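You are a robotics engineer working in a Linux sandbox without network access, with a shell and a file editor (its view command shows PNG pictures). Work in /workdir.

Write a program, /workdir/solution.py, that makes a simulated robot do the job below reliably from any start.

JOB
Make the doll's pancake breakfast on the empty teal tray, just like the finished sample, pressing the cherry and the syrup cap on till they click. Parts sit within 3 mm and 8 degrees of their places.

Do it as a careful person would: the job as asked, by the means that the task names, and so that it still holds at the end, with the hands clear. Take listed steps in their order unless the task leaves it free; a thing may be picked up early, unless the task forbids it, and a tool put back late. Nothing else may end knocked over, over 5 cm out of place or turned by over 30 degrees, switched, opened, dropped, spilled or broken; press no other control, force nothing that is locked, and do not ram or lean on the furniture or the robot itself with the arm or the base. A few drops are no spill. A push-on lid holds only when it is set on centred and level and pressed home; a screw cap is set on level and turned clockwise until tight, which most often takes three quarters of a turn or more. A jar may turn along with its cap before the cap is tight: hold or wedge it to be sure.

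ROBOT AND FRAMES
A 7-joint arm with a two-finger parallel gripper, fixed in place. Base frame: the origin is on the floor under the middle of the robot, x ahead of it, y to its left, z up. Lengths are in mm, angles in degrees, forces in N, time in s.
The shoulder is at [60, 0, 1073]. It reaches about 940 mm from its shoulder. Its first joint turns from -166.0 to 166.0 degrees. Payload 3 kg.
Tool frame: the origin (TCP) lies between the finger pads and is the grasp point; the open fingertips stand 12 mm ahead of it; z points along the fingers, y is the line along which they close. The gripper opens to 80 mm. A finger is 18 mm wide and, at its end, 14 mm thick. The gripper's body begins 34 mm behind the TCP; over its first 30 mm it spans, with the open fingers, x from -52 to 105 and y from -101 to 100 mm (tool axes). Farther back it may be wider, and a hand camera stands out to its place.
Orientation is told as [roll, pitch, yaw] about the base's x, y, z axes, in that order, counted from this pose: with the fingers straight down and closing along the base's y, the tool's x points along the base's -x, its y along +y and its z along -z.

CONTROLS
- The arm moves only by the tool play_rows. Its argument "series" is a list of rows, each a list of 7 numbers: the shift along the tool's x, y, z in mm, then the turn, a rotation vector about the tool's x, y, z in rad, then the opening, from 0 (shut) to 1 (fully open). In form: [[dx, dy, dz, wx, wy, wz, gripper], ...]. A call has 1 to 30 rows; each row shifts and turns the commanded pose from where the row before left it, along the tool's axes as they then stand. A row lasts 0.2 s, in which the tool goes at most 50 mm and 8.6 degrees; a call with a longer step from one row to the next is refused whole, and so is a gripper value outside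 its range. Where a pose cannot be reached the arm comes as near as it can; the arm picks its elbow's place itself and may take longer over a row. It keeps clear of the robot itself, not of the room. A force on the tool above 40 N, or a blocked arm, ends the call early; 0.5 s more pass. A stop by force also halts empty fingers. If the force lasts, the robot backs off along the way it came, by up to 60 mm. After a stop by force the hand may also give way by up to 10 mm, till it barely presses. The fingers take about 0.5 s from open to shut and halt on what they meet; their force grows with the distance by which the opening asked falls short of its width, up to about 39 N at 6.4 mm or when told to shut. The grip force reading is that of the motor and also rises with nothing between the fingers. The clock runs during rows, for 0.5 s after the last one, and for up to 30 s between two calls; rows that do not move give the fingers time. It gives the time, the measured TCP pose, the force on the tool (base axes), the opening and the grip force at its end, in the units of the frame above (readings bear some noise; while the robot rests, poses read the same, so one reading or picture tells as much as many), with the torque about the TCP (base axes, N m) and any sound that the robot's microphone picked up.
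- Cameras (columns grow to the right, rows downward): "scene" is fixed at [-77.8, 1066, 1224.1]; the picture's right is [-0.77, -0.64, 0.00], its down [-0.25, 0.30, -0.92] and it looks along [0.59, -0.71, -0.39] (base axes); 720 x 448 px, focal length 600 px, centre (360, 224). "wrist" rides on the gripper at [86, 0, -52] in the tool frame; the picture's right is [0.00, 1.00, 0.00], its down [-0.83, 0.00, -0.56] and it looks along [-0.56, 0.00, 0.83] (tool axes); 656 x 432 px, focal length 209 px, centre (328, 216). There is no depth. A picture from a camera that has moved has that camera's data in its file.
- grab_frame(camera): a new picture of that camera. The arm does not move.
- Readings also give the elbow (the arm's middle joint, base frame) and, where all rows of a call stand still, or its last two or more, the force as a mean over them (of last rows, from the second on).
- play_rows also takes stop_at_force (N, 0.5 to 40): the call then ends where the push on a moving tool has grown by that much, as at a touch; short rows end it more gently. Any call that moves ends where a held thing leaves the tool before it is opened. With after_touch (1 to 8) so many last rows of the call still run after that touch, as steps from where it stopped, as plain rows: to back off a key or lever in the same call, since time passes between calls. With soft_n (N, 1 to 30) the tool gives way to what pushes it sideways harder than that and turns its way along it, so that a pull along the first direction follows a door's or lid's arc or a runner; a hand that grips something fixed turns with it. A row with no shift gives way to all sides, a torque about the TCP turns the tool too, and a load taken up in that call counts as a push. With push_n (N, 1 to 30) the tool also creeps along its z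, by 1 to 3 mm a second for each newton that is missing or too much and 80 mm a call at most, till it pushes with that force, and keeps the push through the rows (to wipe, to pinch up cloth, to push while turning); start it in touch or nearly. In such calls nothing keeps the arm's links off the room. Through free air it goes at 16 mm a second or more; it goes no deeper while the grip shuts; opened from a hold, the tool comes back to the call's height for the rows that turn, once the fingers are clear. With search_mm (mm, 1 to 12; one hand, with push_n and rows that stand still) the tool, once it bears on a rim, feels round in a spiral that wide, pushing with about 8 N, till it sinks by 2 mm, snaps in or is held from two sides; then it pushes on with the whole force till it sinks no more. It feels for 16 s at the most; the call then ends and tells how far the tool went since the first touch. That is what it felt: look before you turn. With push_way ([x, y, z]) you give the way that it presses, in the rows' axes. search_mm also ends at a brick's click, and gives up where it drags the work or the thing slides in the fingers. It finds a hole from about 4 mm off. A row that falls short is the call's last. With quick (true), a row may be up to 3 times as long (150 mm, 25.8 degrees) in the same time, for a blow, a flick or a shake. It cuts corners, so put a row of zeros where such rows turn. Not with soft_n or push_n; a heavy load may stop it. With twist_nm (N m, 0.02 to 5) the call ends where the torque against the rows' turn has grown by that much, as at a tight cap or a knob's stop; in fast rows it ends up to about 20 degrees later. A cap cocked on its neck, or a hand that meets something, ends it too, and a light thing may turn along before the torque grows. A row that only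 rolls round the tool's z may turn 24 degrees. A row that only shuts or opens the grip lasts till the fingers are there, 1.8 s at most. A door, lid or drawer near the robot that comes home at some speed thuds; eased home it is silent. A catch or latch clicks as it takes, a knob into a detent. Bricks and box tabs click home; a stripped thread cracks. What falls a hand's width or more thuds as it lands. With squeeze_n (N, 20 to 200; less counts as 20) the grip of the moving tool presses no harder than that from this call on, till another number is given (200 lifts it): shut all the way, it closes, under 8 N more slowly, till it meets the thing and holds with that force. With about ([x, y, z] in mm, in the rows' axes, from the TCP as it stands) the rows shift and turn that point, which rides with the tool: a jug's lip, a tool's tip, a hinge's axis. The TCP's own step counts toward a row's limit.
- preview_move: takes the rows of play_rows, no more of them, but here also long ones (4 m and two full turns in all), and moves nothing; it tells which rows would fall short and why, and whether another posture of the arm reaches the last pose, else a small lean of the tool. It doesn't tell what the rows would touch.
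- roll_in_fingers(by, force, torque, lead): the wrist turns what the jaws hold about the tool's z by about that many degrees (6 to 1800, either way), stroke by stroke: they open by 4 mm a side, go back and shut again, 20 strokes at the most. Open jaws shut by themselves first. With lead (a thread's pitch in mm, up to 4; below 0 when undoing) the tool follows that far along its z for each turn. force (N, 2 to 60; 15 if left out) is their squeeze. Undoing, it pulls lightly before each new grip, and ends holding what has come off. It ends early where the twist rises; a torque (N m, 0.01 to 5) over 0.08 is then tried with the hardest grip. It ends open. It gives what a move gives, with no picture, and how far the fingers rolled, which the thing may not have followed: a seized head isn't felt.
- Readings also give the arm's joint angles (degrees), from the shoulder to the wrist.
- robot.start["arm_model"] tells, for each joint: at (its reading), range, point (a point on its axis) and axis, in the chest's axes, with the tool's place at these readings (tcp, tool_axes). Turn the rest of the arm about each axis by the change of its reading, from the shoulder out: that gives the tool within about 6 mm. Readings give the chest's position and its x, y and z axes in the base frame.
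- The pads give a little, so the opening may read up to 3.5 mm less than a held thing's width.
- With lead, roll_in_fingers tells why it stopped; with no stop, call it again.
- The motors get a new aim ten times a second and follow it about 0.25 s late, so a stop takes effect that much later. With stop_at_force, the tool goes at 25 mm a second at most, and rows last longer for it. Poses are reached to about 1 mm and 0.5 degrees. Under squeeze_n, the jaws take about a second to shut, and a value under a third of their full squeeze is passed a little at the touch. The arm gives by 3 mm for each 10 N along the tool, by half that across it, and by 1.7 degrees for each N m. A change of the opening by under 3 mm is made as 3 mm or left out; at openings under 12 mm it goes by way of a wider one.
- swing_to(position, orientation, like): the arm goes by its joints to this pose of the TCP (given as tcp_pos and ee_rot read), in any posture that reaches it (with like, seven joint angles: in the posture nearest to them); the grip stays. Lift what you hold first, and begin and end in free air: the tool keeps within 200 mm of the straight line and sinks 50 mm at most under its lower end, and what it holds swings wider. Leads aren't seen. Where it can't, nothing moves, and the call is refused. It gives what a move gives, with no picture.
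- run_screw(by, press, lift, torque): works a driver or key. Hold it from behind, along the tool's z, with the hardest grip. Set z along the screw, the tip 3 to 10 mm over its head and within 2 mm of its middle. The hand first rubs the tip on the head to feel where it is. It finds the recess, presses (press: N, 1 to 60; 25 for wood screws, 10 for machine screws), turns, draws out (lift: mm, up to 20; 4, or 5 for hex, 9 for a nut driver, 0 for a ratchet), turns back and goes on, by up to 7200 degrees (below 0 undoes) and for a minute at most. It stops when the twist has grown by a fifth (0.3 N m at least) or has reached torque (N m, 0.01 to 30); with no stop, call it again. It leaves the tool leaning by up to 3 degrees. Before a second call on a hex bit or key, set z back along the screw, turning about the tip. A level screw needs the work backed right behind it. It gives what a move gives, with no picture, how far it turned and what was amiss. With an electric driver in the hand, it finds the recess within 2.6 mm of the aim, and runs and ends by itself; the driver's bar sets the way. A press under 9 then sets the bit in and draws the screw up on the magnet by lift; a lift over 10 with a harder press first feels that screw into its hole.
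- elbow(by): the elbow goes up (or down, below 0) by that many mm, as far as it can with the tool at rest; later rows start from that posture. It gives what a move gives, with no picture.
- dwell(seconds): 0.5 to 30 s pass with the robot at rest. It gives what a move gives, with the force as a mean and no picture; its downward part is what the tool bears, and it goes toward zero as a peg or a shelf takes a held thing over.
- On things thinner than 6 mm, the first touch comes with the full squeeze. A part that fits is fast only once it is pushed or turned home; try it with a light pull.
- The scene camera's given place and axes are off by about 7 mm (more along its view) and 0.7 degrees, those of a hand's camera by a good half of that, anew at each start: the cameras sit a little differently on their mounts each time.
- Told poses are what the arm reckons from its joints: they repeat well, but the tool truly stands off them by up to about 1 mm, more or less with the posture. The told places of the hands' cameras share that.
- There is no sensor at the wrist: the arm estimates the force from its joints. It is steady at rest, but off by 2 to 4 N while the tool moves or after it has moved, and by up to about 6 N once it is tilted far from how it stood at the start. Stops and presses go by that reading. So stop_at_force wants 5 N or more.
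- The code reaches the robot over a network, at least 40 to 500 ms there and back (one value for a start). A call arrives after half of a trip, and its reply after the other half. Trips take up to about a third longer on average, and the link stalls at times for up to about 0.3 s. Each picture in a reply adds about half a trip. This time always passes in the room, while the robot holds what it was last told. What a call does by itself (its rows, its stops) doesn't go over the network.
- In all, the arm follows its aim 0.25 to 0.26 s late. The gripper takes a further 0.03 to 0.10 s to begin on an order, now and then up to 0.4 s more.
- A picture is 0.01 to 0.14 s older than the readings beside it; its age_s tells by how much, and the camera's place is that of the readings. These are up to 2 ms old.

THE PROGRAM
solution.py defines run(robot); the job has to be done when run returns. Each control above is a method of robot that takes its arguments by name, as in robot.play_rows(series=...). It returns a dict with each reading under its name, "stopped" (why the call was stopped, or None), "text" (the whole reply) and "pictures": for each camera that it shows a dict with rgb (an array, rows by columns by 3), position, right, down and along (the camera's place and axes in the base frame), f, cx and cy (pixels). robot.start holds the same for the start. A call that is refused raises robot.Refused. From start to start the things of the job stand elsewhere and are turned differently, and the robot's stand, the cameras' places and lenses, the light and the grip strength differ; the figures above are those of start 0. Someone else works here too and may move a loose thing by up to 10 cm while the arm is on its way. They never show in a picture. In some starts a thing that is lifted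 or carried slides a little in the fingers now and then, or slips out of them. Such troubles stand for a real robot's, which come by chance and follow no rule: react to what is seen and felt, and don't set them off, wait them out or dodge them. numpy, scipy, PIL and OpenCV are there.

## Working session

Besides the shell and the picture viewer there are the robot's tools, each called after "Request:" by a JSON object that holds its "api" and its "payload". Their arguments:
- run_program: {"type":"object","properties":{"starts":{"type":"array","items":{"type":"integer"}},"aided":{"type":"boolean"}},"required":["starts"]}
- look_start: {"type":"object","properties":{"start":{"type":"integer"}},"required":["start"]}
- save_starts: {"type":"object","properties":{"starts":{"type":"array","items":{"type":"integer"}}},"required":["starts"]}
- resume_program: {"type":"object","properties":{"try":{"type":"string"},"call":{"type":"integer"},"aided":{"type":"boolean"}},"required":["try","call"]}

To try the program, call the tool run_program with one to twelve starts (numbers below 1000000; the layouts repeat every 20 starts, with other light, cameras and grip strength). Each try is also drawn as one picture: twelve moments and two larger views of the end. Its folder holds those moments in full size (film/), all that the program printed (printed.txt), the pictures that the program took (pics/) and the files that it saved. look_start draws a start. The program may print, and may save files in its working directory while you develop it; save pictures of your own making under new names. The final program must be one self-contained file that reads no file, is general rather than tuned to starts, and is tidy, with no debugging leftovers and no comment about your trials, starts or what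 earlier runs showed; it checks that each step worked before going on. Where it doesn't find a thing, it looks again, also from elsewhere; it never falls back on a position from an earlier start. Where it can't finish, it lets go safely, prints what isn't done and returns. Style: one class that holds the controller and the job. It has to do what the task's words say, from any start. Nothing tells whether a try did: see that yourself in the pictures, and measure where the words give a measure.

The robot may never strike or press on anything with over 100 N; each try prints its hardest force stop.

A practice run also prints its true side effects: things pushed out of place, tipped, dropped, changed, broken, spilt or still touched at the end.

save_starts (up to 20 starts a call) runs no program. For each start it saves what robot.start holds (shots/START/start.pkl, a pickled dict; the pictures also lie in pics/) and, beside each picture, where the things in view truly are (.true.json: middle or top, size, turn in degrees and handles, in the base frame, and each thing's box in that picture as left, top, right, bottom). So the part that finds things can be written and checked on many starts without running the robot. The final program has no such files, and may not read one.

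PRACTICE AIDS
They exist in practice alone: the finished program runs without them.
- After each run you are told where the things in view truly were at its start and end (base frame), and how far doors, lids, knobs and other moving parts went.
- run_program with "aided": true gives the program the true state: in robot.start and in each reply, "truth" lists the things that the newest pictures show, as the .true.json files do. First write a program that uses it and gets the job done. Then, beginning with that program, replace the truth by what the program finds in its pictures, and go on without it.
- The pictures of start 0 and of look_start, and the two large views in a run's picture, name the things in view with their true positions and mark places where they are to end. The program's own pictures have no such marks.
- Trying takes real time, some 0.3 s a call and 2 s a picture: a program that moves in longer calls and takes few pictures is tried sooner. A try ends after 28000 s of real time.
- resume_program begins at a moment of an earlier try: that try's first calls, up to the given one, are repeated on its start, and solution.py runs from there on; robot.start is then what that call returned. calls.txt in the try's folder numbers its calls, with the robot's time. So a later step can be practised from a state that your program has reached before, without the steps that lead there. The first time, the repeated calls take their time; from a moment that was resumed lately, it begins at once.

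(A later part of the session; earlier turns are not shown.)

Request:
{"api": "run_program", "payload": {"starts": [3159,1058,4106,4085,2063,5010,5031,5052,5073,5094,5115,5136], "aided": true}}

```text
start 3159: the program ran to its end; ended at 975 s after 522 calls; force stops 0; side effects: none; picture: runs/038_start3159/film.png
truly, at the start (base frame, mm): doll breakfast tray middle [453.0, 297.0, 799.0], turned -45.0 degrees; large foam pancake middle [328.0, 412.0, 764.0], turned -28.0 degrees; large foam pancake middle [674.0, 102.0, 764.0], turned -179.0 degrees; medium foam pancake middle [426.0, 142.0, 764.0], turned 157.0 degrees; medium foam pancake middle [276.0, 341.0, 764.0], turned -47.0 degrees; small foam pancake middle [598.0, 76.0, 764.0], turned 133.0 degrees; small foam pancake middle [566.0, -31.0, 764.0], turned 60.0 degrees; foam cream swirl middle [344.0, 194.0, 765.0], turned 62.0 degrees; toy strawberry middle [648.0, 183.0, 770.0], turned 116.0 degrees; toy strawberry middle [556.0, 126.0, 770.0], turned 178.0 degrees; toy strawberry middle [366.0, 238.0, 770.0], turned 168.0 degrees; doll egg cup middle [486.0, 22.0, 770.0], turned -89.0 degrees; toy egg middle [523.0, 60.0, 771.0], turned -142.0 degrees; toy juice tumbler middle [589.0, 235.0, 776.0], turned 143.0 degrees; toy syrup bottle middle [655.0, -44.0, 781.0], turned 32.0 degrees; toy cherry middle [391.0, 442.0, 768.0], turned 169.0 degrees
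truly, at the end (base frame, mm): doll breakfast tray middle [452.0, 297.0, 799.0], turned -45.0 degrees; large foam pancake middle [413.0, 336.0, 785.0], turned -39.0 degrees; large foam pancake middle [413.0, 335.0, 777.0], turned -104.0 degrees; medium foam pancake middle [414.0, 336.0, 801.0], turned -130.0 degrees; medium foam pancake middle [413.0, 336.0, 793.0], turned -14.0 degrees; small foam pancake middle [413.0, 336.0, 809.0], turned -169.0 degrees; small foam pancake middle [453.0, 247.0, 785.0], turned 130.0 degrees; foam cream swirl middle [344.0, 194.0, 765.0], turned 62.0 degrees; toy strawberry middle [456.0, 233.0, 781.0], turned -10.0 degrees; toy strawberry middle [481.0, 207.0, 781.0], turned 45.0 degrees; toy strawberry middle [430.0, 258.0, 781.0], turned -45.0 degrees; doll egg cup middle [489.0, 263.0, 779.0], turned -111.0 degrees; toy egg middle [490.0, 264.0, 791.0], turned 131.0 degrees; toy juice tumbler middle [539.0, 266.0, 785.0], turned 13.0 degrees; toy syrup bottle middle [493.0, 314.0, 790.0], turned -45.0 degrees; toy cherry middle [391.0, 442.0, 768.0], turned 169.0 degrees
the medium pancake does not show clearly
the medium pancake is not where it was seen
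the small pancake slipped out
no small pancake was found
no small pancake was found
no small pancake was found
Not done: small pancake, cream, cherry
JUDGE ['small pa 8 t0', 'cream 169 t0', 'cherry 130 t0'] 169.2 t=975 pics=163

start 1058: the program ran to its end; ended at 694 s after 383 calls; force stops 0; side effects: none; picture: runs/038_start1058/film.png
truly, at the start (base frame, mm): doll breakfast tray middle [346.0, 474.0, 799.0], turned -45.0 degrees; large foam pancake middle [206.0, 568.0, 764.0], turned -39.0 degrees; large foam pancake middle [382.0, 245.0, 764.0], turned -72.0 degrees; medium foam pancake middle [507.0, 239.0, 764.0], turned -174.0 degrees; medium foam pancake middle [138.0, 499.0, 764.0], turned -45.0 degrees; small foam pancake middle [652.0, 173.0, 764.0], turned 46.0 degrees; small foam pancake middle [574.0, 302.0, 764.0], turned 63.0 degrees; foam cream swirl middle [233.0, 415.0, 765.0], turned 81.0 degrees; toy strawberry middle [188.0, 485.0, 770.0], turned 37.0 degrees; toy strawberry middle [272.0, 383.0, 770.0], turned 130.0 degrees; toy strawberry middle [187.0, 376.0, 770.0], turned -150.0 degrees; doll egg cup middle [452.0, 301.0, 770.0], turned 55.0 degrees; toy egg middle [513.0, 64.0, 771.0], turned 109.0 degrees; toy juice tumbler middle [338.0, 340.0, 776.0], turned 169.0 degrees; toy syrup bottle middle [478.0, 397.0, 781.0], turned -39.0 degrees; toy cherry middle [40.0, 606.0, 768.0], turned 75.0 degrees
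truly, at the end (base frame, mm): doll breakfast tray middle [346.0, 474.0, 799.0], turned -45.0 degrees; large foam pancake middle [307.0, 513.0, 785.0], turned -37.0 degrees; large foam pancake middle [307.0, 513.0, 777.0], turned -31.0 degrees; medium foam pancake middle [308.0, 513.0, 801.0], turned -108.0 degrees; medium foam pancake middle [307.0, 513.0, 793.0], turned -46.0 degrees; small foam pancake middle [307.0, 513.0, 817.0], turned 118.0 degrees; small foam pancake middle [307.0, 513.0, 809.0], turned 110.0 degrees; foam cream swirl middle [307.0, 513.0, 826.0], turned 95.0 degrees; toy strawberry middle [375.0, 385.0, 781.0], turned 176.0 degrees; toy strawberry middle [325.0, 436.0, 781.0], turned -108.0 degrees; toy strawberry middle [350.0, 410.0, 781.0], turned 54.0 degrees; doll egg cup middle [383.0, 441.0, 779.0], turned 1.0 degrees; toy egg middle [384.0, 441.0, 791.0], turned 25.0 degrees; toy juice tumbler middle [433.0, 444.0, 785.0], turned 73.0 degrees; toy syrup bottle middle [386.0, 492.0, 790.0], turned -44.0 degrees; toy cherry middle [308.0, 513.0, 840.0], turned 61.0 degrees
something stands too near the strawberry
The breakfast is made.
JUDGE [] 1.5 t=694 pics=91

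start 4106: the program ran to its end; ended at 670 s after 382 calls; force stops 0; side effects: none; picture: runs/038_start4106/film.png
truly, at the start (base frame, mm): doll breakfast tray middle [577.0, 470.0, 799.0], turned -45.0 degrees; large foam pancake middle [417.0, 555.0, 764.0], turned -45.0 degrees; large foam pancake middle [748.0, 187.0, 764.0], turned -45.0 degrees; medium foam pancake middle [766.0, 279.0, 764.0], turned -114.0 degrees; medium foam pancake middle [415.0, 409.0, 764.0], turned -44.0 degrees; small foam pancake middle [878.0, 243.0, 764.0], turned 39.0 degrees; small foam pancake middle [689.0, 338.0, 764.0], turned -99.0 degrees; foam cream swirl middle [517.0, 370.0, 765.0], turned 55.0 degrees; toy strawberry middle [642.0, 290.0, 770.0], turned -8.0 degrees; toy strawberry middle [510.0, 600.0, 770.0], turned -14.0 degrees; toy strawberry middle [683.0, 227.0, 770.0], turned -44.0 degrees; doll egg cup middle [535.0, 273.0, 770.0], turned 32.0 degrees; toy egg middle [483.0, 284.0, 771.0], turned 101.0 degrees; toy juice tumbler middle [896.0, 181.0, 776.0], turned -34.0 degrees; toy syrup bottle middle [700.0, 149.0, 781.0], turned -168.0 degrees; toy cherry middle [464.0, 619.0, 768.0], turned -171.0 degrees
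truly, at the end (base frame, mm): doll breakfast tray middle [577.0, 471.0, 799.0], turned -45.0 degrees; large foam pancake middle [538.0, 510.0, 785.0], turned -20.0 degrees; large foam pancake middle [538.0, 510.0, 777.0], turned 9.0 degrees; medium foam pancake middle [538.0, 510.0, 793.0], turned -49.0 degrees; medium foam pancake middle [538.0, 509.0, 801.0], turned -15.0 degrees; small foam pancake middle [538.0, 509.0, 817.0], turned -11.0 degrees; small foam pancake middle [538.0, 509.0, 809.0], turned -45.0 degrees; foam cream swirl middle [538.0, 509.0, 826.0], turned 102.0 degrees; toy strawberry middle [582.0, 406.0, 781.0], turned -147.0 degrees; toy strawberry middle [606.0, 381.0, 781.0], turned -5.0 degrees; toy strawberry middle [555.0, 432.0, 781.0], turned 102.0 degrees; doll egg cup middle [614.0, 436.0, 779.0], turned -15.0 degrees; toy egg middle [614.0, 437.0, 791.0], turned -14.0 degrees; toy juice tumbler middle [665.0, 440.0, 785.0], turned 85.0 degrees; toy syrup bottle middle [617.0, 488.0, 790.0], turned -46.0 degrees; toy cherry middle [538.0, 509.0, 840.0], turned 171.0 degrees
The breakfast is made.
JUDGE [] 1.6 t=670 pics=89

start 4085: the program ran to its end; ended at 693 s after 387 calls; force stops 0; side effects: none; picture: runs/038_start4085/film.png
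truly, at the start (base frame, mm): doll breakfast tray middle [577.0, 457.0, 799.0], turned -45.0 degrees; large foam pancake middle [454.0, 404.0, 764.0], turned -66.0 degrees; large foam pancake middle [584.0, 254.0, 764.0], turned -50.0 degrees; medium foam pancake middle [722.0, 196.0, 764.0], turned -125.0 degrees; medium foam pancake middle [436.0, 549.0, 764.0], turned 0.0 degrees; small foam pancake middle [876.0, 251.0, 764.0], turned -84.0 degrees; small foam pancake middle [816.0, 76.0, 764.0], turned -14.0 degrees; foam cream swirl middle [486.0, 613.0, 765.0], turned -72.0 degrees; toy strawberry middle [497.0, 304.0, 770.0], turned 166.0 degrees; toy strawberry middle [687.0, 354.0, 770.0], turned -28.0 degrees; toy strawberry middle [544.0, 340.0, 770.0], turned -31.0 degrees; doll egg cup middle [854.0, 163.0, 770.0], turned 121.0 degrees; toy egg middle [715.0, 280.0, 771.0], turned 80.0 degrees; toy juice tumbler middle [758.0, 113.0, 776.0], turned 179.0 degrees; toy syrup bottle middle [648.0, 321.0, 781.0], turned -91.0 degrees; toy cherry middle [407.0, 473.0, 768.0], turned 34.0 degrees
truly, at the end (base frame, mm): doll breakfast tray middle [577.0, 457.0, 799.0], turned -45.0 degrees; large foam pancake middle [539.0, 496.0, 785.0], turned -34.0 degrees; large foam pancake middle [538.0, 496.0, 777.0], turned 6.0 degrees; medium foam pancake middle [539.0, 496.0, 793.0], turned -64.0 degrees; medium foam pancake middle [538.0, 495.0, 801.0], turned 14.0 degrees; small foam pancake middle [538.0, 496.0, 809.0], turned -144.0 degrees; small foam pancake middle [538.0, 496.0, 817.0], turned 52.0 degrees; foam cream swirl middle [538.0, 496.0, 826.0], turned -103.0 degrees; toy strawberry middle [607.0, 368.0, 781.0], turned 25.0 degrees; toy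 strawberry middle [555.0, 419.0, 781.0], turned 94.0 degrees; toy strawberry middle [581.0, 393.0, 781.0], turned -165.0 degrees; doll egg cup middle [615.0, 424.0, 779.0], turned -56.0 degrees; toy egg middle [615.0, 423.0, 791.0], turned -21.0 degrees; toy juice tumbler middle [666.0, 426.0, 785.0], turned 110.0 degrees; toy syrup bottle middle [617.0, 475.0, 790.0], turned -44.0 degrees; toy cherry middle [538.0, 496.0, 840.0], turned 82.0 degrees
The breakfast is made.
JUDGE [] 1.5 t=693 pics=89

start 2063: the program ran to its end; ended at 706 s after 385 calls; force stops 0; side effects: none; picture: runs/038_start2063/film.png
truly, at the start (base frame, mm): doll breakfast tray middle [419.0, 478.0, 799.0], turned -46.0 degrees; large foam pancake middle [285.0, 582.0, 764.0], turned -32.0 degrees; large foam pancake middle [423.0, 299.0, 764.0], turned -25.0 degrees; medium foam pancake middle [578.0, 301.0, 764.0], turned 26.0 degrees; medium foam pancake middle [267.0, 406.0, 764.0], turned 121.0 degrees; small foam pancake middle [701.0, 285.0, 764.0], turned 53.0 degrees; small foam pancake middle [506.0, 323.0, 764.0], turned -132.0 degrees; foam cream swirl middle [351.0, 321.0, 765.0], turned -43.0 degrees; toy strawberry middle [198.0, 461.0, 770.0], turned -90.0 degrees; toy strawberry middle [350.0, 623.0, 770.0], turned -168.0 degrees; toy strawberry middle [556.0, 370.0, 770.0], turned 124.0 degrees; doll egg cup middle [568.0, 145.0, 770.0], turned 90.0 degrees; toy egg middle [716.0, 124.0, 771.0], turned -124.0 degrees; toy juice tumbler middle [493.0, 231.0, 776.0], turned 53.0 degrees; toy syrup bottle middle [645.0, 262.0, 781.0], turned -19.0 degrees; toy cherry middle [335.0, 413.0, 768.0], turned -26.0 degrees
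truly, at the end (base frame, mm): doll breakfast tray middle [419.0, 478.0, 799.0], turned -46.0 degrees; large foam pancake middle [381.0, 518.0, 785.0], turned -27.0 degrees; large foam pancake middle [381.0, 518.0, 777.0], turned 1.0 degrees; medium foam pancake middle [381.0, 518.0, 793.0], turned 71.0 degrees; medium foam pancake middle [381.0, 519.0, 801.0], turned 150.0 degrees; small foam pancake middle [381.0, 518.0, 817.0], turned 117.0 degrees; small foam pancake middle [381.0, 519.0, 809.0], turned -87.0 degrees; foam cream swirl middle [381.0, 519.0, 826.0], turned -12.0 degrees; toy strawberry middle [396.0, 439.0, 781.0], turned 23.0 degrees; toy strawberry middle [421.0, 414.0, 781.0], turned 65.0 degrees; toy strawberry middle [446.0, 388.0, 781.0], turned -8.0 degrees; doll egg cup middle [455.0, 443.0, 779.0], turned 157.0 degrees; toy egg middle [455.0, 443.0, 791.0], turned 149.0 degrees; toy juice tumbler middle [506.0, 445.0, 785.0], turned -37.0 degrees; toy syrup bottle middle [459.0, 495.0, 790.0], turned -45.0 degrees; toy cherry middle [381.0, 518.0, 840.0], turned 19.0 degrees
the tumbler does not show clearly
The breakfast is made.
JUDGE [] 1.5 t=705 pics=91

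start 5010: the program ran to its end; ended at 648 s after 384 calls; force stops 0; side effects: none; picture: runs/038_start5010/film.png
truly, at the start (base frame, mm): doll breakfast tray middle [411.0, 406.0, 799.0], turned -46.0 degrees; large foam pancake middle [308.0, 527.0, 764.0], turned -125.0 degrees; large foam pancake middle [447.0, 202.0, 764.0], turned -19.0 degrees; medium foam pancake middle [608.0, 199.0, 764.0], turned -28.0 degrees; medium foam pancake middle [339.0, 309.0, 764.0], turned -66.0 degrees; small foam pancake middle [555.0, 124.0, 764.0], turned -70.0 degrees; small foam pancake middle [564.0, 324.0, 764.0], turned 91.0 degrees; foam cream swirl middle [237.0, 368.0, 765.0], turned 118.0 degrees; toy strawberry middle [295.0, 356.0, 770.0], turned -105.0 degrees; toy strawberry middle [417.0, 266.0, 770.0], turned 66.0 degrees; toy strawberry middle [256.0, 448.0, 770.0], turned 37.0 degrees; doll egg cup middle [747.0, 166.0, 770.0], turned 11.0 degrees; toy egg middle [475.0, 107.0, 771.0], turned -69.0 degrees; toy juice tumbler middle [668.0, 256.0, 776.0], turned -65.0 degrees; toy syrup bottle middle [545.0, 247.0, 781.0], turned 177.0 degrees; toy cherry middle [302.0, 258.0, 768.0], turned -48.0 degrees
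truly, at the end (base frame, mm): doll breakfast tray middle [412.0, 406.0, 799.0], turned -46.0 degrees; large foam pancake middle [373.0, 446.0, 777.0], turned -109.0 degrees; large foam pancake middle [373.0, 446.0, 785.0], turned 33.0 degrees; medium foam pancake middle [373.0, 446.0, 793.0], turned 32.0 degrees; medium foam pancake middle [373.0, 446.0, 801.0], turned -44.0 degrees; small foam pancake middle [373.0, 446.0, 809.0], turned -8.0 degrees; small foam pancake middle [373.0, 446.0, 817.0], turned 123.0 degrees; foam cream swirl middle [373.0, 446.0, 826.0], turned 133.0 degrees; toy strawberry middle [414.0, 342.0, 781.0], turned 105.0 degrees; toy strawberry middle [389.0, 367.0, 781.0], turned -155.0 degrees; toy strawberry middle [439.0, 316.0, 781.0], turned -124.0 degrees; doll egg cup middle [448.0, 371.0, 779.0], turned 81.0 degrees; toy egg middle [448.0, 372.0, 791.0], turned -165.0 degrees; toy juice tumbler middle [499.0, 373.0, 785.0], turned -148.0 degrees; toy syrup bottle middle [451.0, 423.0, 790.0], turned -48.0 degrees; toy cherry middle [373.0, 446.0, 840.0], turned -16.0 degrees
The breakfast is made.
JUDGE [] 1.3 t=648 pics=89

start 5031: the program ran to its end; ended at 619 s after 375 calls; force stops 0; side effects: none; picture: runs/038_start5031/film.png
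truly, at the start (base frame, mm): doll breakfast tray middle [348.0, 463.0, 799.0], turned -44.0 degrees; large foam pancake middle [288.0, 623.0, 764.0], turned 139.0 degrees; large foam pancake middle [481.0, 208.0, 764.0], turned 123.0 degrees; medium foam pancake middle [565.0, 114.0, 764.0], turned 150.0 degrees; medium foam pancake middle [129.0, 473.0, 764.0], turned 131.0 degrees; small foam pancake middle [495.0, 366.0, 764.0], turned -34.0 degrees; small foam pancake middle [439.0, 330.0, 764.0], turned 47.0 degrees; foam cream swirl middle [310.0, 265.0, 765.0], turned 119.0 degrees; toy strawberry middle [240.0, 383.0, 770.0], turned 165.0 degrees; toy strawberry middle [388.0, 285.0, 770.0], turned -93.0 degrees; toy strawberry middle [306.0, 372.0, 770.0], turned 36.0 degrees; doll egg cup middle [546.0, 187.0, 770.0], turned -125.0 degrees; toy egg middle [498.0, 276.0, 771.0], turned 168.0 degrees; toy juice tumbler middle [567.0, 321.0, 776.0], turned 103.0 degrees; toy syrup bottle middle [468.0, 134.0, 781.0], turned 125.0 degrees; toy cherry middle [196.0, 437.0, 768.0], turned 6.0 degrees
truly, at the end (base frame, mm): doll breakfast tray middle [348.0, 463.0, 799.0], turned -44.0 degrees; large foam pancake middle [308.0, 501.0, 785.0], turned 178.0 degrees; large foam pancake middle [308.0, 501.0, 777.0], turned 168.0 degrees; medium foam pancake middle [309.0, 501.0, 793.0], turned -135.0 degrees; medium foam pancake middle [308.0, 502.0, 801.0], turned 129.0 degrees; small foam pancake middle [308.0, 501.0, 817.0], turned 5.0 degrees; small foam pancake middle [308.0, 502.0, 809.0], turned 81.0 degrees; foam cream swirl middle [308.0, 501.0, 826.0], turned 157.0 degrees; toy strawberry middle [352.0, 398.0, 781.0], turned 15.0 degrees; toy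 strawberry middle [378.0, 374.0, 781.0], turned 136.0 degrees; toy strawberry middle [327.0, 424.0, 781.0], turned -153.0 degrees; doll egg cup middle [386.0, 430.0, 779.0], turned -165.0 degrees; toy egg middle [384.0, 430.0, 791.0], turned 56.0 degrees; toy juice tumbler middle [436.0, 433.0, 785.0], turned 9.0 degrees; toy syrup bottle middle [387.0, 481.0, 790.0], turned -48.0 degrees; toy cherry middle [308.0, 501.0, 840.0], turned 43.0 degrees
The breakfast is made.
JUDGE [] 1.4 t=618 pics=89

start 5052: the program ran to its end; ended at 798 s after 389 calls; force stops 0; side effects: none; picture: runs/038_start5052/film.png
truly, at the start (base frame, mm): doll breakfast tray middle [589.0, 439.0, 799.0], turned -46.0 degrees; large foam pancake middle [453.0, 523.0, 764.0], turned -45.0 degrees; large foam pancake middle [631.0, 221.0, 764.0], turned -4.0 degrees; medium foam pancake middle [762.0, 62.0, 764.0], turned 142.0 degrees; medium foam pancake middle [420.0, 385.0, 764.0], turned 145.0 degrees; small foam pancake middle [898.0, 230.0, 764.0], turned -65.0 degrees; small foam pancake middle [796.0, 143.0, 764.0], turned -24.0 degrees; foam cream swirl middle [511.0, 312.0, 765.0], turned 61.0 degrees; toy strawberry middle [437.0, 448.0, 770.0], turned -6.0 degrees; toy strawberry middle [749.0, 340.0, 770.0], turned -151.0 degrees; toy strawberry middle [708.0, 163.0, 770.0], turned 99.0 degrees; doll egg cup middle [719.0, 279.0, 770.0], turned -125.0 degrees; toy egg middle [730.0, 213.0, 771.0], turned -70.0 degrees; toy juice tumbler middle [667.0, 311.0, 776.0], turned 37.0 degrees; toy syrup bottle middle [795.0, 244.0, 781.0], turned -90.0 degrees; toy cherry middle [334.0, 493.0, 768.0], turned -134.0 degrees
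truly, at the end (base frame, mm): doll breakfast tray middle [589.0, 439.0, 799.0], turned -46.0 degrees; large foam pancake middle [551.0, 478.0, 777.0], turned -28.0 degrees; large foam pancake middle [551.0, 479.0, 785.0], turned 52.0 degrees; medium foam pancake middle [551.0, 479.0, 793.0], turned -144.0 degrees; medium foam pancake middle [551.0, 479.0, 801.0], turned -170.0 degrees; small foam pancake middle [551.0, 478.0, 817.0], turned -125.0 degrees; small foam pancake middle [551.0, 478.0, 809.0], turned 41.0 degrees; foam cream swirl middle [550.0, 479.0, 826.0], turned 101.0 degrees; toy strawberry middle [591.0, 375.0, 781.0], turned -124.0 degrees; toy strawberry middle [566.0, 400.0, 781.0], turned -9.0 degrees; toy strawberry middle [616.0, 348.0, 781.0], turned -11.0 degrees; doll egg cup middle [625.0, 405.0, 779.0], turned -167.0 degrees; toy egg middle [625.0, 404.0, 791.0], turned -168.0 degrees; toy juice tumbler middle [676.0, 406.0, 785.0], turned -77.0 degrees; toy syrup bottle middle [629.0, 455.0, 790.0], turned -46.0 degrees; toy cherry middle [551.0, 478.0, 840.0], turned -121.0 degrees
the strawberry does not show clearly
The breakfast is made.
JUDGE [] 1.2 t=797 pics=91

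start 5073: the program ran to its end; ended at 865 s after 400 calls; force stops 0; side effects: none; picture: runs/038_start5073/film.png
truly, at the start (base frame, mm): doll breakfast tray middle [454.0, 442.0, 799.0], turned -45.0 degrees; large foam pancake middle [275.0, 441.0, 764.0], turned -27.0 degrees; large foam pancake middle [504.0, 197.0, 764.0], turned -37.0 degrees; medium foam pancake middle [576.0, 245.0, 764.0], turned -148.0 degrees; medium foam pancake middle [326.0, 537.0, 764.0], turned 149.0 degrees; small foam pancake middle [561.0, 157.0, 764.0], turned 140.0 degrees; small foam pancake middle [694.0, 102.0, 764.0], turned -95.0 degrees; foam cream swirl middle [335.0, 339.0, 765.0], turned -138.0 degrees; toy strawberry middle [306.0, 376.0, 770.0], turned 19.0 degrees; toy strawberry middle [375.0, 593.0, 770.0], turned -6.0 degrees; toy strawberry middle [649.0, 39.0, 770.0], turned 161.0 degrees; doll egg cup middle [701.0, 220.0, 770.0], turned 92.0 degrees; toy egg middle [592.0, 78.0, 771.0], turned -159.0 degrees; toy juice tumbler middle [753.0, 133.0, 776.0], turned -42.0 degrees; toy syrup bottle middle [635.0, 301.0, 781.0], turned -93.0 degrees; toy cherry middle [170.0, 526.0, 768.0], turned -103.0 degrees
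truly, at the end (base frame, mm): doll breakfast tray middle [454.0, 442.0, 799.0], turned -45.0 degrees; large foam pancake middle [414.0, 481.0, 785.0], turned 1.0 degrees; large foam pancake middle [415.0, 480.0, 777.0], turned -11.0 degrees; medium foam pancake middle [415.0, 481.0, 801.0], turned -96.0 degrees; medium foam pancake middle [415.0, 481.0, 793.0], turned 171.0 degrees; small foam pancake middle [415.0, 481.0, 817.0], turned -149.0 degrees; small foam pancake middle [415.0, 480.0, 809.0], turned -18.0 degrees; foam cream swirl middle [415.0, 481.0, 826.0], turned -103.0 degrees; toy strawberry middle [457.0, 377.0, 781.0], turned -134.0 degrees; toy strawberry middle [483.0, 353.0, 781.0], turned 104.0 degrees; toy strawberry middle [431.0, 403.0, 781.0], turned -20.0 degrees; doll egg cup middle [490.0, 407.0, 779.0], turned 57.0 degrees; toy egg middle [491.0, 407.0, 791.0], turned 116.0 degrees; toy juice tumbler middle [541.0, 411.0, 785.0], turned -113.0 degrees; toy syrup bottle middle [494.0, 460.0, 790.0], turned -45.0 degrees; toy cherry middle [414.0, 481.0, 840.0], turned -97.0 degrees
The breakfast is made.
JUDGE [] 1.5 t=864 pics=89

start 5094: the program ran to its end; ended at 870 s after 500 calls; force stops 0; side effects: none; picture: runs/038_start5094/film.png
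truly, at the start (base frame, mm): doll breakfast tray middle [537.0, 70.0, 799.0], turned -92.0 degrees; large foam pancake middle [497.0, 258.0, 764.0], turned -91.0 degrees; large foam pancake middle [388.0, -209.0, 764.0], turned -151.0 degrees; medium foam pancake middle [534.0, -132.0, 764.0], turned -53.0 degrees; medium foam pancake middle [343.0, 208.0, 764.0], turned 109.0 degrees; small foam pancake middle [553.0, -237.0, 764.0], turned -129.0 degrees; small foam pancake middle [428.0, -20.0, 764.0], turned -91.0 degrees; foam cream swirl middle [426.0, 186.0, 765.0], turned 20.0 degrees; toy strawberry middle [412.0, 246.0, 770.0], turned -39.0 degrees; toy strawberry middle [375.0, 124.0, 770.0], turned 147.0 degrees; toy strawberry middle [462.0, -196.0, 770.0], turned -103.0 degrees; doll egg cup middle [468.0, -308.0, 770.0], turned 52.0 degrees; toy egg middle [430.0, 93.0, 771.0], turned -144.0 degrees; toy juice tumbler middle [369.0, -61.0, 776.0], turned -105.0 degrees; toy syrup bottle middle [447.0, -117.0, 781.0], turned 82.0 degrees; toy cherry middle [367.0, 425.0, 768.0], turned 52.0 degrees
truly, at the end (base frame, mm): doll breakfast tray middle [538.0, 70.0, 799.0], turned -92.0 degrees; large foam pancake middle [540.0, 125.0, 785.0], turned 54.0 degrees; large foam pancake middle [540.0, 125.0, 777.0], turned -89.0 degrees; medium foam pancake middle [539.0, 125.0, 801.0], turned -4.0 degrees; medium foam pancake middle [540.0, 125.0, 793.0], turned 78.0 degrees; small foam pancake middle [540.0, 125.0, 817.0], turned -70.0 degrees; small foam pancake middle [539.0, 125.0, 809.0], turned -62.0 degrees; foam cream swirl middle [540.0, 125.0, 826.0], turned -1.0 degrees; toy strawberry middle [492.0, -13.0, 781.0], turned 164.0 degrees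; toy strawberry middle [493.0, 24.0, 781.0], turned -9.0 degrees; toy strawberry middle [495.0, 60.0, 781.0], turned 69.0 degrees; doll egg cup middle [538.0, 20.0, 779.0], turned 126.0 degrees; toy egg middle [538.0, 21.0, 791.0], turned 80.0 degrees; toy juice tumbler middle [575.0, -15.0, 785.0], turned -113.0 degrees; toy syrup bottle middle [577.0, 52.0, 790.0], turned -90.0 degrees; toy cherry middle [540.0, 125.0, 840.0], turned 32.0 degrees
the tumbler does not show clearly
the tumbler does not go onto its seat
the tumbler does not go onto its seat
the large pancake slipped out
no large pancake was found
The breakfast is made.
JUDGE [] 1.1 t=870 pics=125

start 5115: the program ran to its end; ended at 664 s after 411 calls; force stops 0; side effects: none; picture: runs/038_start5115/film.png
truly, at the start (base frame, mm): doll breakfast tray middle [541.0, 488.0, 799.0], turned -43.0 degrees; large foam pancake middle [402.0, 585.0, 764.0], turned 177.0 degrees; large foam pancake middle [702.0, 234.0, 764.0], turned -5.0 degrees; medium foam pancake middle [743.0, 362.0, 764.0], turned 161.0 degrees; medium foam pancake middle [338.0, 506.0, 764.0], turned 22.0 degrees; small foam pancake middle [739.0, 143.0, 764.0], turned -132.0 degrees; small foam pancake middle [680.0, 406.0, 764.0], turned 71.0 degrees; foam cream swirl middle [375.0, 436.0, 765.0], turned -92.0 degrees; toy strawberry middle [519.0, 357.0, 770.0], turned -61.0 degrees; toy strawberry middle [646.0, 163.0, 770.0], turned 94.0 degrees; toy strawberry middle [417.0, 390.0, 770.0], turned -118.0 degrees; doll egg cup middle [544.0, 306.0, 770.0], turned 91.0 degrees; toy egg middle [794.0, 287.0, 771.0], turned 50.0 degrees; toy juice tumbler middle [590.0, 260.0, 776.0], turned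 -135.0 degrees; toy syrup bottle middle [782.0, 179.0, 781.0], turned 82.0 degrees; toy cherry middle [444.0, 430.0, 768.0], turned -153.0 degrees
truly, at the end (base frame, mm): doll breakfast tray middle [541.0, 488.0, 799.0], turned -43.0 degrees; large foam pancake middle [500.0, 526.0, 777.0], turned -156.0 degrees; large foam pancake middle [500.0, 526.0, 785.0], turned 54.0 degrees; medium foam pancake middle [500.0, 526.0, 801.0], turned -111.0 degrees; medium foam pancake middle [500.0, 526.0, 793.0], turned 47.0 degrees; small foam pancake middle [501.0, 526.0, 809.0], turned -55.0 degrees; small foam pancake middle [501.0, 526.0, 817.0], turned 108.0 degrees; foam cream swirl middle [501.0, 526.0, 826.0], turned -63.0 degrees; toy strawberry middle [572.0, 399.0, 781.0], turned 158.0 degrees; toy strawberry middle [546.0, 424.0, 781.0], turned -41.0 degrees; toy strawberry middle [519.0, 448.0, 781.0], turned 25.0 degrees; doll egg cup middle [578.0, 455.0, 779.0], turned 147.0 degrees; toy egg middle [578.0, 455.0, 791.0], turned -135.0 degrees; toy juice tumbler middle [629.0, 460.0, 785.0], turned 143.0 degrees; toy syrup bottle middle [580.0, 506.0, 790.0], turned -43.0 degrees; toy cherry middle [500.0, 526.0, 840.0], turned -112.0 degrees
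the bottle's label faces the wrong way
something stands too near the medium pancake
The breakfast is made.
JUDGE [] 1.5 t=664 pics=99

start 5136: the program ran to its end; ended at 781 s after 454 calls; force stops 0; side effects: none; picture: runs/038_start5136/film.png
truly, at the start (base frame, mm): doll breakfast tray middle [417.0, 544.0, 799.0], turned -45.0 degrees; large foam pancake middle [342.0, 695.0, 764.0], turned -122.0 degrees; large foam pancake middle [477.0, 277.0, 764.0], turned 46.0 degrees; medium foam pancake middle [639.0, 374.0, 764.0], turned 74.0 degrees; medium foam pancake middle [244.0, 595.0, 764.0], turned 60.0 degrees; small foam pancake middle [395.0, 413.0, 764.0], turned 177.0 degrees; small foam pancake middle [655.0, 293.0, 764.0], turned 118.0 degrees; foam cream swirl middle [354.0, 352.0, 765.0], turned 59.0 degrees; toy strawberry middle [473.0, 371.0, 770.0], turned 22.0 degrees; toy strawberry middle [487.0, 409.0, 770.0], turned 139.0 degrees; toy strawberry middle [289.0, 457.0, 770.0], turned -130.0 degrees; doll egg cup middle [725.0, 284.0, 770.0], turned 154.0 degrees; toy egg middle [608.0, 429.0, 771.0], turned 174.0 degrees; toy juice tumbler middle [556.0, 304.0, 776.0], turned 16.0 degrees; toy syrup bottle middle [548.0, 451.0, 781.0], turned 162.0 degrees; toy cherry middle [188.0, 562.0, 768.0], turned -126.0 degrees
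truly, at the end (base frame, mm): doll breakfast tray middle [417.0, 545.0, 799.0], turned -45.0 degrees; large foam pancake middle [378.0, 583.0, 777.0], turned -98.0 degrees; large foam pancake middle [379.0, 583.0, 785.0], turned 94.0 degrees; medium foam pancake middle [378.0, 583.0, 801.0], turned 106.0 degrees; medium foam pancake middle [378.0, 583.0, 793.0], turned 63.0 degrees; small foam pancake middle [378.0, 584.0, 817.0], turned -135.0 degrees; small foam pancake middle [378.0, 584.0, 809.0], turned 172.0 degrees; foam cream swirl middle [378.0, 583.0, 826.0], turned 88.0 degrees; toy strawberry middle [395.0, 506.0, 781.0], turned 166.0 degrees; toy strawberry middle [420.0, 480.0, 781.0], turned -2.0 degrees; toy strawberry middle [446.0, 455.0, 781.0], turned 49.0 degrees; doll egg cup middle [454.0, 511.0, 779.0], turned 114.0 degrees; toy egg middle [454.0, 511.0, 791.0], turned 58.0 degrees; toy juice tumbler middle [504.0, 513.0, 785.0], turned -76.0 degrees; toy syrup bottle middle [457.0, 562.0, 790.0], turned -44.0 degrees; toy cherry middle [378.0, 583.0, 840.0], turned -122.0 degrees
the syrup bottle does not show clearly
the bottle's label faces the wrong way
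the bottle's label faces the wrong way
The breakfast is made.
JUDGE [] 1.3 t=781 pics=117
```

```bash
cd /workdir/runs/038_start3159; grep -n "trouble" trace.txt; grep -n -B12 -A12 "slipped" trace.txt | cut -c1-260; grep -n "left the tool" moves.txt | cut -c1-260; ls film pics | head -30
```

```text
67:[254 p62 t423] trouble text=the medium pancake does not show clearly
75:[280 p68 t464] trouble text=the medium pancake is not where it was seen
86:[332 p84 t562] trouble text=the small pancake slipped out
74-[274 p66 t457] grasp kind=medium pancake at=[463.8,570.9,760.1] score=0.48 room=10.17 att=(99.71,20)
75-[280 p68 t464] trouble text=the medium pancake is not where it was seen
76-[301 p78 t497] survey cpu=18.17 n=6 samples=([-336.8,-12.5,-2.0]) clutter=79 loose=((cream,1.00,[-4,-150]),(syrup ca,1.00,[373,-49]),(small pa,1.00,[312,-151]),(small pa,1.00,[259,-53]),(cherry,0.92,[-146,58]),(medium p,0.73,[183,-134]))
77-[301 p78 t497] grasp kind=medium pancake at=[486.3,73.1,760.1] score=0.73 room=40.00 att=(54.71,0)
78-[306 p80 t522] near foot=[486.5,72.7,760.2] kind=medium pancake scores=(1.00,1.00)
79-[310 p80 t529] picked yaw=None foot=[0.5,0.0,14.2] w=30.60
80-[313 p81 t534] hover step=medium pancake plan={cost=-11.39 room=4.42 lift=0.00 attitude=(123.56,0)} tray=[-0.6,0.1,-0.3,-0.0] marks=151
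81-[316 p81 t539] down left=37.66 clicked=False
82-[320 p82 t543] check off=[-0.2,0.0,0.0] score=0.79 marks=140 clicked=False
83-[320 p82 t543] grasp kind=small pancake at=[564.9,-30.0,760.3] score=1.00 room=50.00 att=(41.58,0)
84-[326 p84 t551] near foot=[565.4,-30.4,760.4] kind=small pancake scores=(1.00,1.00)
85-[330 p84 t557] picked yaw=None foot=[0.2,0.0,13.8] w=24.60
86:[332 p84 t562] trouble text=the small pancake slipped out
87-[333 p84 t563] grasp kind=small pancake at=[597.2,76.5,760.2] score=1.00 room=39.63 att=(73.09,0)
88-[338 p86 t568] near foot=[597.4,75.8,760.3] kind=small pancake scores=(1.00,1.00)
89-[342 p86 t575] picked yaw=None foot=[0.4,-0.0,14.3] w=25.50
90-[345 p87 t580] hover step=small pancake plan={cost=-9.29 room=2.26 lift=0.00 attitude=(123.56,0)} tray=[-0.3,0.2,-0.1,-0.0] marks=138
91-[348 p87 t586] down left=24.59 clicked=False
92-[352 p88 t590] check off=[-0.4,-0.2,0.0] score=0.92 marks=147 clicked=False
93-[372 p98 t623] survey cpu=14.32 n=3 samples=([-336.8,-12.5,-2.0]) clutter=82 loose=((cream,1.00,[-4,-150]),(syrup ca,1.00,[373,-49]),(cherry,0.92,[-146,58]))
94-[397 p110 t678] survey cpu=14.06 n=3 samples=([-336.8,-12.5,-2.0]) clutter=99 loose=((cream,1.00,[-3,-150]),(syrup ca,1.00,[373,-48]),(cherry,0.92,[-146,58]))
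95-[397 p110 t678] grasp kind=syrup cap at=[681.1,-1.7,760.1] score=1.00 room=50.00 att=(44.83,0)
96-[403 p112 t704] near foot=[681.1,-2.1,760.1] kind=syrup cap scores=(1.00,0.96)
97-[407 p112 t710] picked yaw=None foot=[-0.1,-0.0,14.9] w=12.30
98-[410 p113 t716] hover step=syrup cap plan={cost=-9.98 room=3.28 lift=0 attitude=(26.01,0)} tray=[-0.2,0.3,-0.2,-0.0] marks=173
248:332 17 None 562.5 [436.9, 281.3, 866.2] [0.2, 0.3, 111.2] [1.3, 0.9, 1.6] 0.0 13.0 q -16.7  stopped in row 14: the held thing left the tool; the commanded pose is now the measured one  [] | small pancake [36.1,-2.3,81.4] tilt 44 yaw 129.0
film:
00_0s.png
01_35s.png
02_64s.png
03_123s.png
04_174s.png
05_221s.png
06_320s.png
07_396s.png
08_548s.png
09_779s.png
10_865s.png
11_975s.png

pics:
000_scene.json
000_scene.png
000_wrist.json
000_wrist.png
002_wrist.json
002_wrist.png
005_wrist.json
005_wrist.png
007_wrist.json
007_wrist.png
010_wrist.json
010_wrist.png
012_wrist.json
012_wrist.png
015_wrist.json
```

View /workdir/runs/038_start3159/film.png

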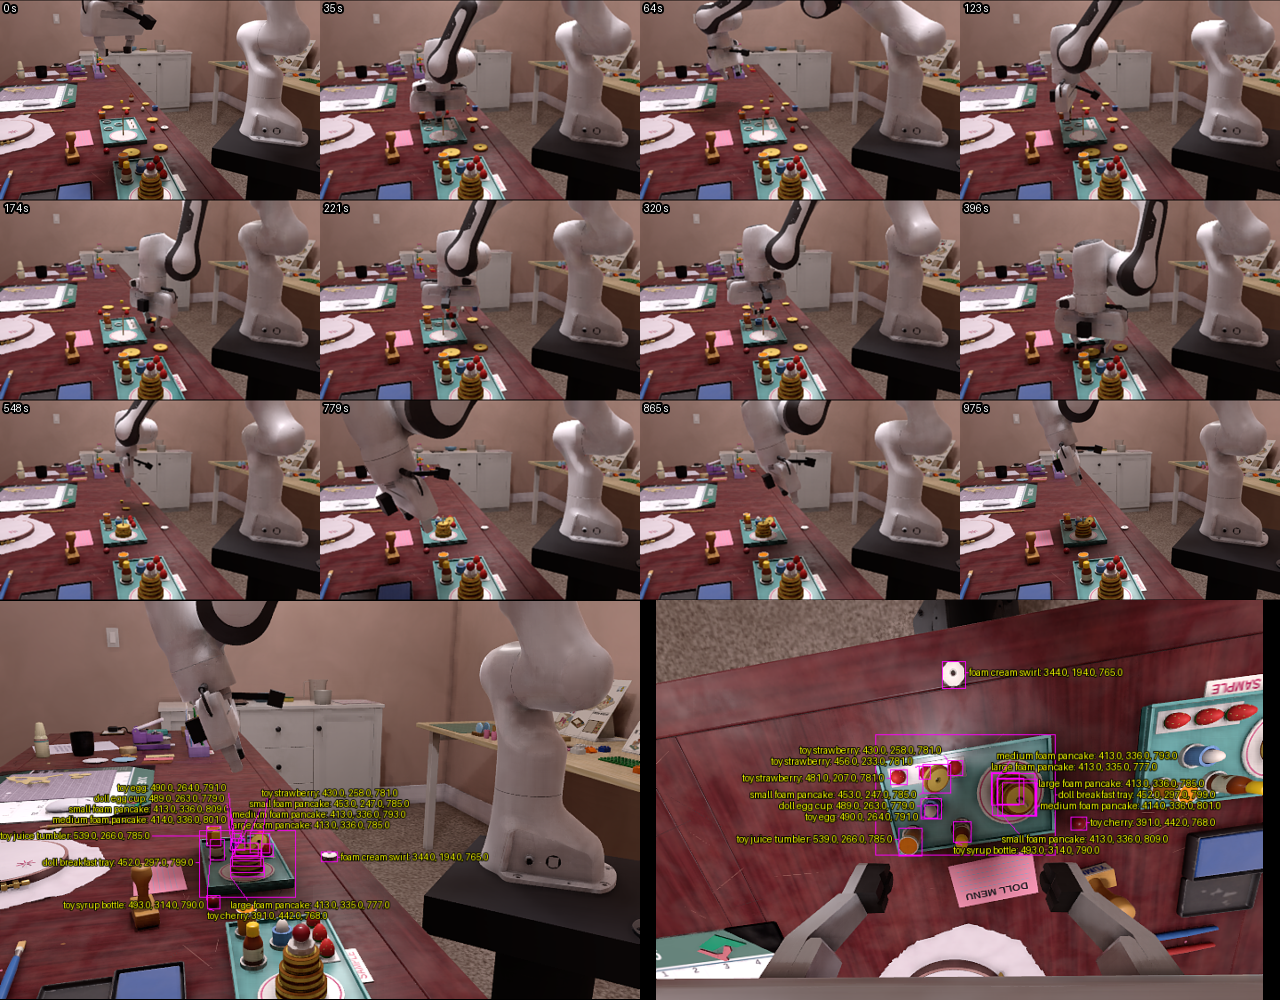

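```bash
cd /workdir/runs/038_start5094; grep -n -B9 -A4 "does not go\|slipped" trace.txt | cut -c1-230; grep -n "left the tool" moves.txt | cut -c1-260
```

```text
13-[63 p24 t132] label error=-1.96 shown=0.85
14-[63 p24 t132] grasp kind=tumbler at=[369.4,-61.3,759.9] score=0.64 room=47.62 att=(33.82,0)
15-[70 p26 t140] near foot=[369.5,-60.5,759.9] kind=tumbler scores=(0.88,-1.14)
16-[70 p26 t140] trouble text=the tumbler does not show clearly
17-[71 p26 t143] grasp kind=tumbler at=[408.5,-115.9,759.9] score=0.64 room=37.51 att=(26.62,0)
18-[77 p28 t149] near foot=[407.5,-116.2,760.0] kind=tumbler scores=(0.75,1.00)
19-[81 p28 t157] picked yaw=None foot=[0.0,-0.0,23.7] w=22.80
20-[85 p29 t164] hover step=tumbler plan={cost=-13.21 room=5.67 lift=0.00 attitude=(-61.64,0)} tray=[-0.3,-0.5,-0.5,-0.0] marks=67
21-[88 p29 t169] down left=3.28 clicked=False
22:[89 p29 t170] trouble text=the tumbler does not go onto its seat
23-[96 p29 t184] grasp kind=tumbler at=[447.7,-116.8,759.7] score=0.50 room=31.80 att=(58.25,0)
24-[104 p31 t200] near foot=[448.5,-116.4,760.0] kind=tumbler scores=(0.79,1.00)
25-[108 p31 t208] picked yaw=None foot=[-0.2,0.0,23.8] w=23.50
26-[112 p32 t216] hover step=tumbler plan={cost=-13.24 room=5.80 lift=0.00 attitude=(-61.64,0)} tray=[-0.3,0.4,0.2,0.3] marks=61
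27-[114 p32 t219] down left=12.15 clicked=False
28:[115 p32 t220] trouble text=the tumbler does not go onto its seat
29-[123 p32 t233] grasp kind=tumbler at=[447.7,-116.8,759.7] score=0.50 room=34.03 att=(-6.75,0)
30-[128 p34 t240] near foot=[449.0,-117.2,760.0] kind=tumbler scores=(0.71,1.00)
31-[132 p34 t248] picked yaw=None foot=[0.1,0.0,24.7] w=23.10
32-[136 p35 t255] hover step=tumbler plan={cost=-13.64 room=6.69 lift=0.00 attitude=(-61.64,0)} tray=[-0.0,-0.4,-0.5,-0.1] marks=70
--
60-[232 p54 t412] near foot=[430.1,93.3,759.9] kind=egg scores=(0.98,1.00)
61-[236 p54 t420] picked yaw=None foot=[-0.4,0.0,20.6] w=13.90
62-[239 p55 t427] hover step=egg plan={cost=-7.66 room=2.55 lift=3.00 attitude=(-77.56,0)} tray=[-0.1,-0.2,-0.5,-0.0] marks=98
63-[241 p55 t432] down left=0.90 clicked=False
64-[252 p59 t448] posture kind=egg best={score=0.83 lean=0 bearing=0 foot=[538.2,20.6,780.2] waist=[538.2,20.6,789.2]} first=0.83 other=0.59
65-[253 p60 t448] check off=[-0.1,-0.5,-0.0] score=0.79 marks=154 clicked=False
66-[253 p60 t448] grasp kind=large pancake at=[498.5,258.6,760.1] score=1.00 room=36.61 att=(75.53,0)
67-[259 p62 t460] near foot=[498.3,258.3,760.2] kind=large pancake scores=(1.00,1.00)
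68-[263 p62 t467] picked yaw=None foot=[0.5,0.0,14.1] w=39.40
69:[265 p62 t472] trouble text=the large pancake slipped out
70-[266 p62 t473] grasp kind=large pancake at=[388.8,-209.0,759.9] score=0.96 room=50.00 att=(12.58,0)
71-[271 p64 t480] near foot=[389.1,-209.5,760.0] kind=large pancake scores=(1.00,1.00)
72-[275 p64 t488] picked yaw=None foot=[0.4,-0.0,13.3] w=36.70
73-[278 p65 t494] hover step=large pancake plan={cost=1.21 room=2.26 lift=21.00 attitude=(79.65,0)} tray=[0.4,0.1,-0.3,0.0] marks=127
203:265 8 None 472.1 [532.6, 149.7, 867.4] [0.0, -0.3, 79.0] [0.9, 1.0, 1.5] 16.7 0.3 q 0.1  stopped in row 6: the held thing left the tool; the commanded pose is now the measured one  [] | large pancake [-10.6,28.2,89.5] tilt 3 yaw -41.0
```

```bash
cd /workdir/runs/038_start5136; sed -n 1,45p trace.txt | cut -c1-200; cd ../038_start5115;  sed -n 4,26p trace.txt | cut -c1-200
```

```text
[16 p8 t26] tray pose=[417.3,544.0,760.5,314.9] mount=[-0.4,-1.2,-1.0,1.2,0.2,0.0] gain=[1.2999999523162842,1.5,1.600000023841858]
[19 p8 t38] felt error=-0.85 touched=True
[40 p18 t69] survey cpu=27.97 n=16 samples=([-329.0,7.1,0.5]) clutter=175 loose=((small pa,1.00,[346,-10]),(syrup ca,0.99,[414,-11]),(medium p,0.98,[-158,-87]),(egg cup,0.96,[402,34]),(large pa,0.95,[
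[40 p18 t69] labelfit n=10 e=(153.89,0.19) true=152.89
[40 p18 t69] grasp kind=syrup bottle at=[547.7,450.6,759.5] score=0.67 room=13.86 att=(72.72,0)
[47 p20 t109] near foot=[547.9,450.8,759.5] kind=syrup bottle scores=(0.75,-0.54)
[47 p20 t109] trouble text=the syrup bottle does not show clearly
[68 p30 t140] survey cpu=23.00 n=16 samples=([-329.0,7.1,0.5]) clutter=181 loose=((small pa,1.00,[346,-9]),(syrup ca,1.00,[414,-11]),(medium p,0.98,[-158,-87]),(egg cup,0.96,[402,34]),(large pa,0.95,[
[68 p30 t140] labelfit n=10 e=(155.89,0.40) true=154.89
[68 p30 t140] grasp kind=syrup bottle at=[518.1,391.8,759.5] score=0.74 room=10.02 att=(115.53,0)
[73 p32 t172] near foot=[518.2,391.8,759.5] kind=syrup bottle scores=(0.79,0.83)
[78 p33 t182] labelfit n=13 e=(155.89,0.40) true=153.89
[78 p33 t182] picked yaw=271.42 foot=[-0.1,0.0,21.4] w=21.00
[82 p34 t189] hover step=syrup bottle plan={cost=-5.16 room=6.55 lift=0.00 attitude=(31.42,0)} tray=[0.4,0.6,0.0,-0.1] marks=146
[84 p34 t193] down left=-0.49 clicked=False
[88 p35 t198] check off=[-0.7,0.3,0.0] score=0.75 marks=210 clicked=False
[90 p36 t199] labelfit n=1 e=(107.89,0.00) true=-121.11
[90 p36 t199] label error=107.89 shown=0.00
[92 p37 t205] labelfit n=2 e=(-121.11,0.35) true=-121.11
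[92 p37 t205] label error=-121.11 shown=0.35
[94 p38 t209] labelfit n=3 e=(-122.11,1.00) true=-121.11
[94 p38 t209] label error=-122.11 shown=1.00
[94 p38 t209] trouble text=the bottle's label faces the wrong way
[95 p38 t210] labelfit n=3 e=(-122.11,1.00) true=-121.11
[95 p38 t210] grasp kind=syrup bottle at=[457.1,561.7,768.5] score=1.00 room=11.56 att=(44.73,0)
[100 p40 t217] near foot=[456.9,561.8,768.5] kind=syrup bottle scores=(0.69,0.71)
[105 p41 t226] labelfit n=6 e=(-121.11,1.00) true=-121.11
[105 p41 t226] picked yaw=-76.38 foot=[0.5,-0.0,20.6] w=21.60
[109 p42 t230] hover step=syrup bottle plan={cost=-5.61 room=6.49 lift=0.00 attitude=(33.62,0)} tray=[0.3,0.5,-0.1,-0.1] marks=145
[111 p42 t235] down left=-0.35 clicked=False
[115 p43 t239] check off=[-0.6,0.2,0.0] score=0.69 marks=214 clicked=False
[117 p44 t240] labelfit n=1 e=(109.89,0.00) true=-110.11
[117 p44 t240] label error=109.89 shown=0.00
[119 p45 t246] labelfit n=2 e=(-110.11,0.23) true=-110.11
[119 p45 t246] label error=-110.11 shown=0.23
[121 p46 t250] labelfit n=3 e=(-111.11,1.00) true=-110.11
[121 p46 t250] label error=-111.11 shown=1.00
[121 p46 t250] trouble text=the bottle's label faces the wrong way
[122 p46 t252] labelfit n=3 e=(-111.11,1.00) true=-110.11
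[122 p46 t252] grasp kind=syrup bottle at=[457.0,561.8,768.6] score=1.00 room=11.59 att=(224.74,0)
[127 p48 t259] near foot=[457.3,561.7,768.5] kind=syrup bottle scores=(0.65,0.73)
[132 p49 t267] labelfit n=6 e=(-110.11,1.00) true=-110.11
[132 p49 t267] picked yaw=114.63 foot=[-0.4,-0.0,20.8] w=21.30
[136 p50 t274] hover step=syrup bottle plan={cost=-8.40 room=2.75 lift=0.00 attitude=(114.63,0)} tray=[-0.3,0.6,0.1,-0.1] marks=123
[138 p50 t279] down left=-0.00 clicked=False
[40 p18 t67] labelfit n=10 e=(-124.31,0.04) true=-125.31
[40 p18 t67] grasp kind=syrup bottle at=[782.0,178.6,759.7] score=0.80 room=11.39 att=(-11.10,0)
[47 p20 t106] near foot=[781.4,178.8,759.7] kind=syrup bottle scores=(0.81,0.83)
[52 p21 t115] labelfit n=13 e=(-32.31,0.14) true=-125.31
[52 p21 t115] picked yaw=-43.42 foot=[0.2,-0.0,20.5] w=21.40
[56 p22 t122] hover step=syrup bottle plan={cost=-8.61 room=2.48 lift=0.00 attitude=(-43.42,0)} tray=[-0.2,-0.5,-0.3,-0.2] marks=104
[58 p22 t126] down left=-0.03 clicked=False
[62 p23 t130] check off=[0.5,-0.4,0.0] score=0.85 marks=140 clicked=False
[64 p24 t134] labelfit n=1 e=(-96.31,0.01) true=-92.31
[64 p24 t134] label error=-96.31 shown=0.01
[66 p25 t140] labelfit n=2 e=(-93.31,0.08) true=-92.31
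[66 p25 t140] label error=-93.31 shown=0.08
[68 p26 t143] labelfit n=3 e=(-92.31,0.96) true=-92.31
[68 p26 t143] label error=-92.31 shown=0.96
[68 p26 t143] trouble text=the bottle's label faces the wrong way
[69 p26 t145] labelfit n=3 e=(-92.31,0.96) true=-92.31
[69 p26 t145] grasp kind=syrup bottle at=[580.3,505.0,768.5] score=1.00 room=11.63 att=(44.16,0)
[74 p28 t151] near foot=[579.9,504.9,768.5] kind=syrup bottle scores=(0.62,0.79)
[79 p29 t159] labelfit n=6 e=(-93.31,0.97) true=-92.31
[79 p29 t159] picked yaw=-49.16 foot=[0.1,-0.0,21.6] w=21.40
[83 p30 t166] hover step=syrup bottle plan={cost=-9.60 room=3.64 lift=0.00 attitude=(-49.16,0)} tray=[0.0,-0.7,-0.1,-0.3] marks=108
[85 p30 t170] down left=-0.49 clicked=False
[89 p31 t174] check off=[0.2,-0.0,-0.0] score=0.71 marks=140 clicked=False
```

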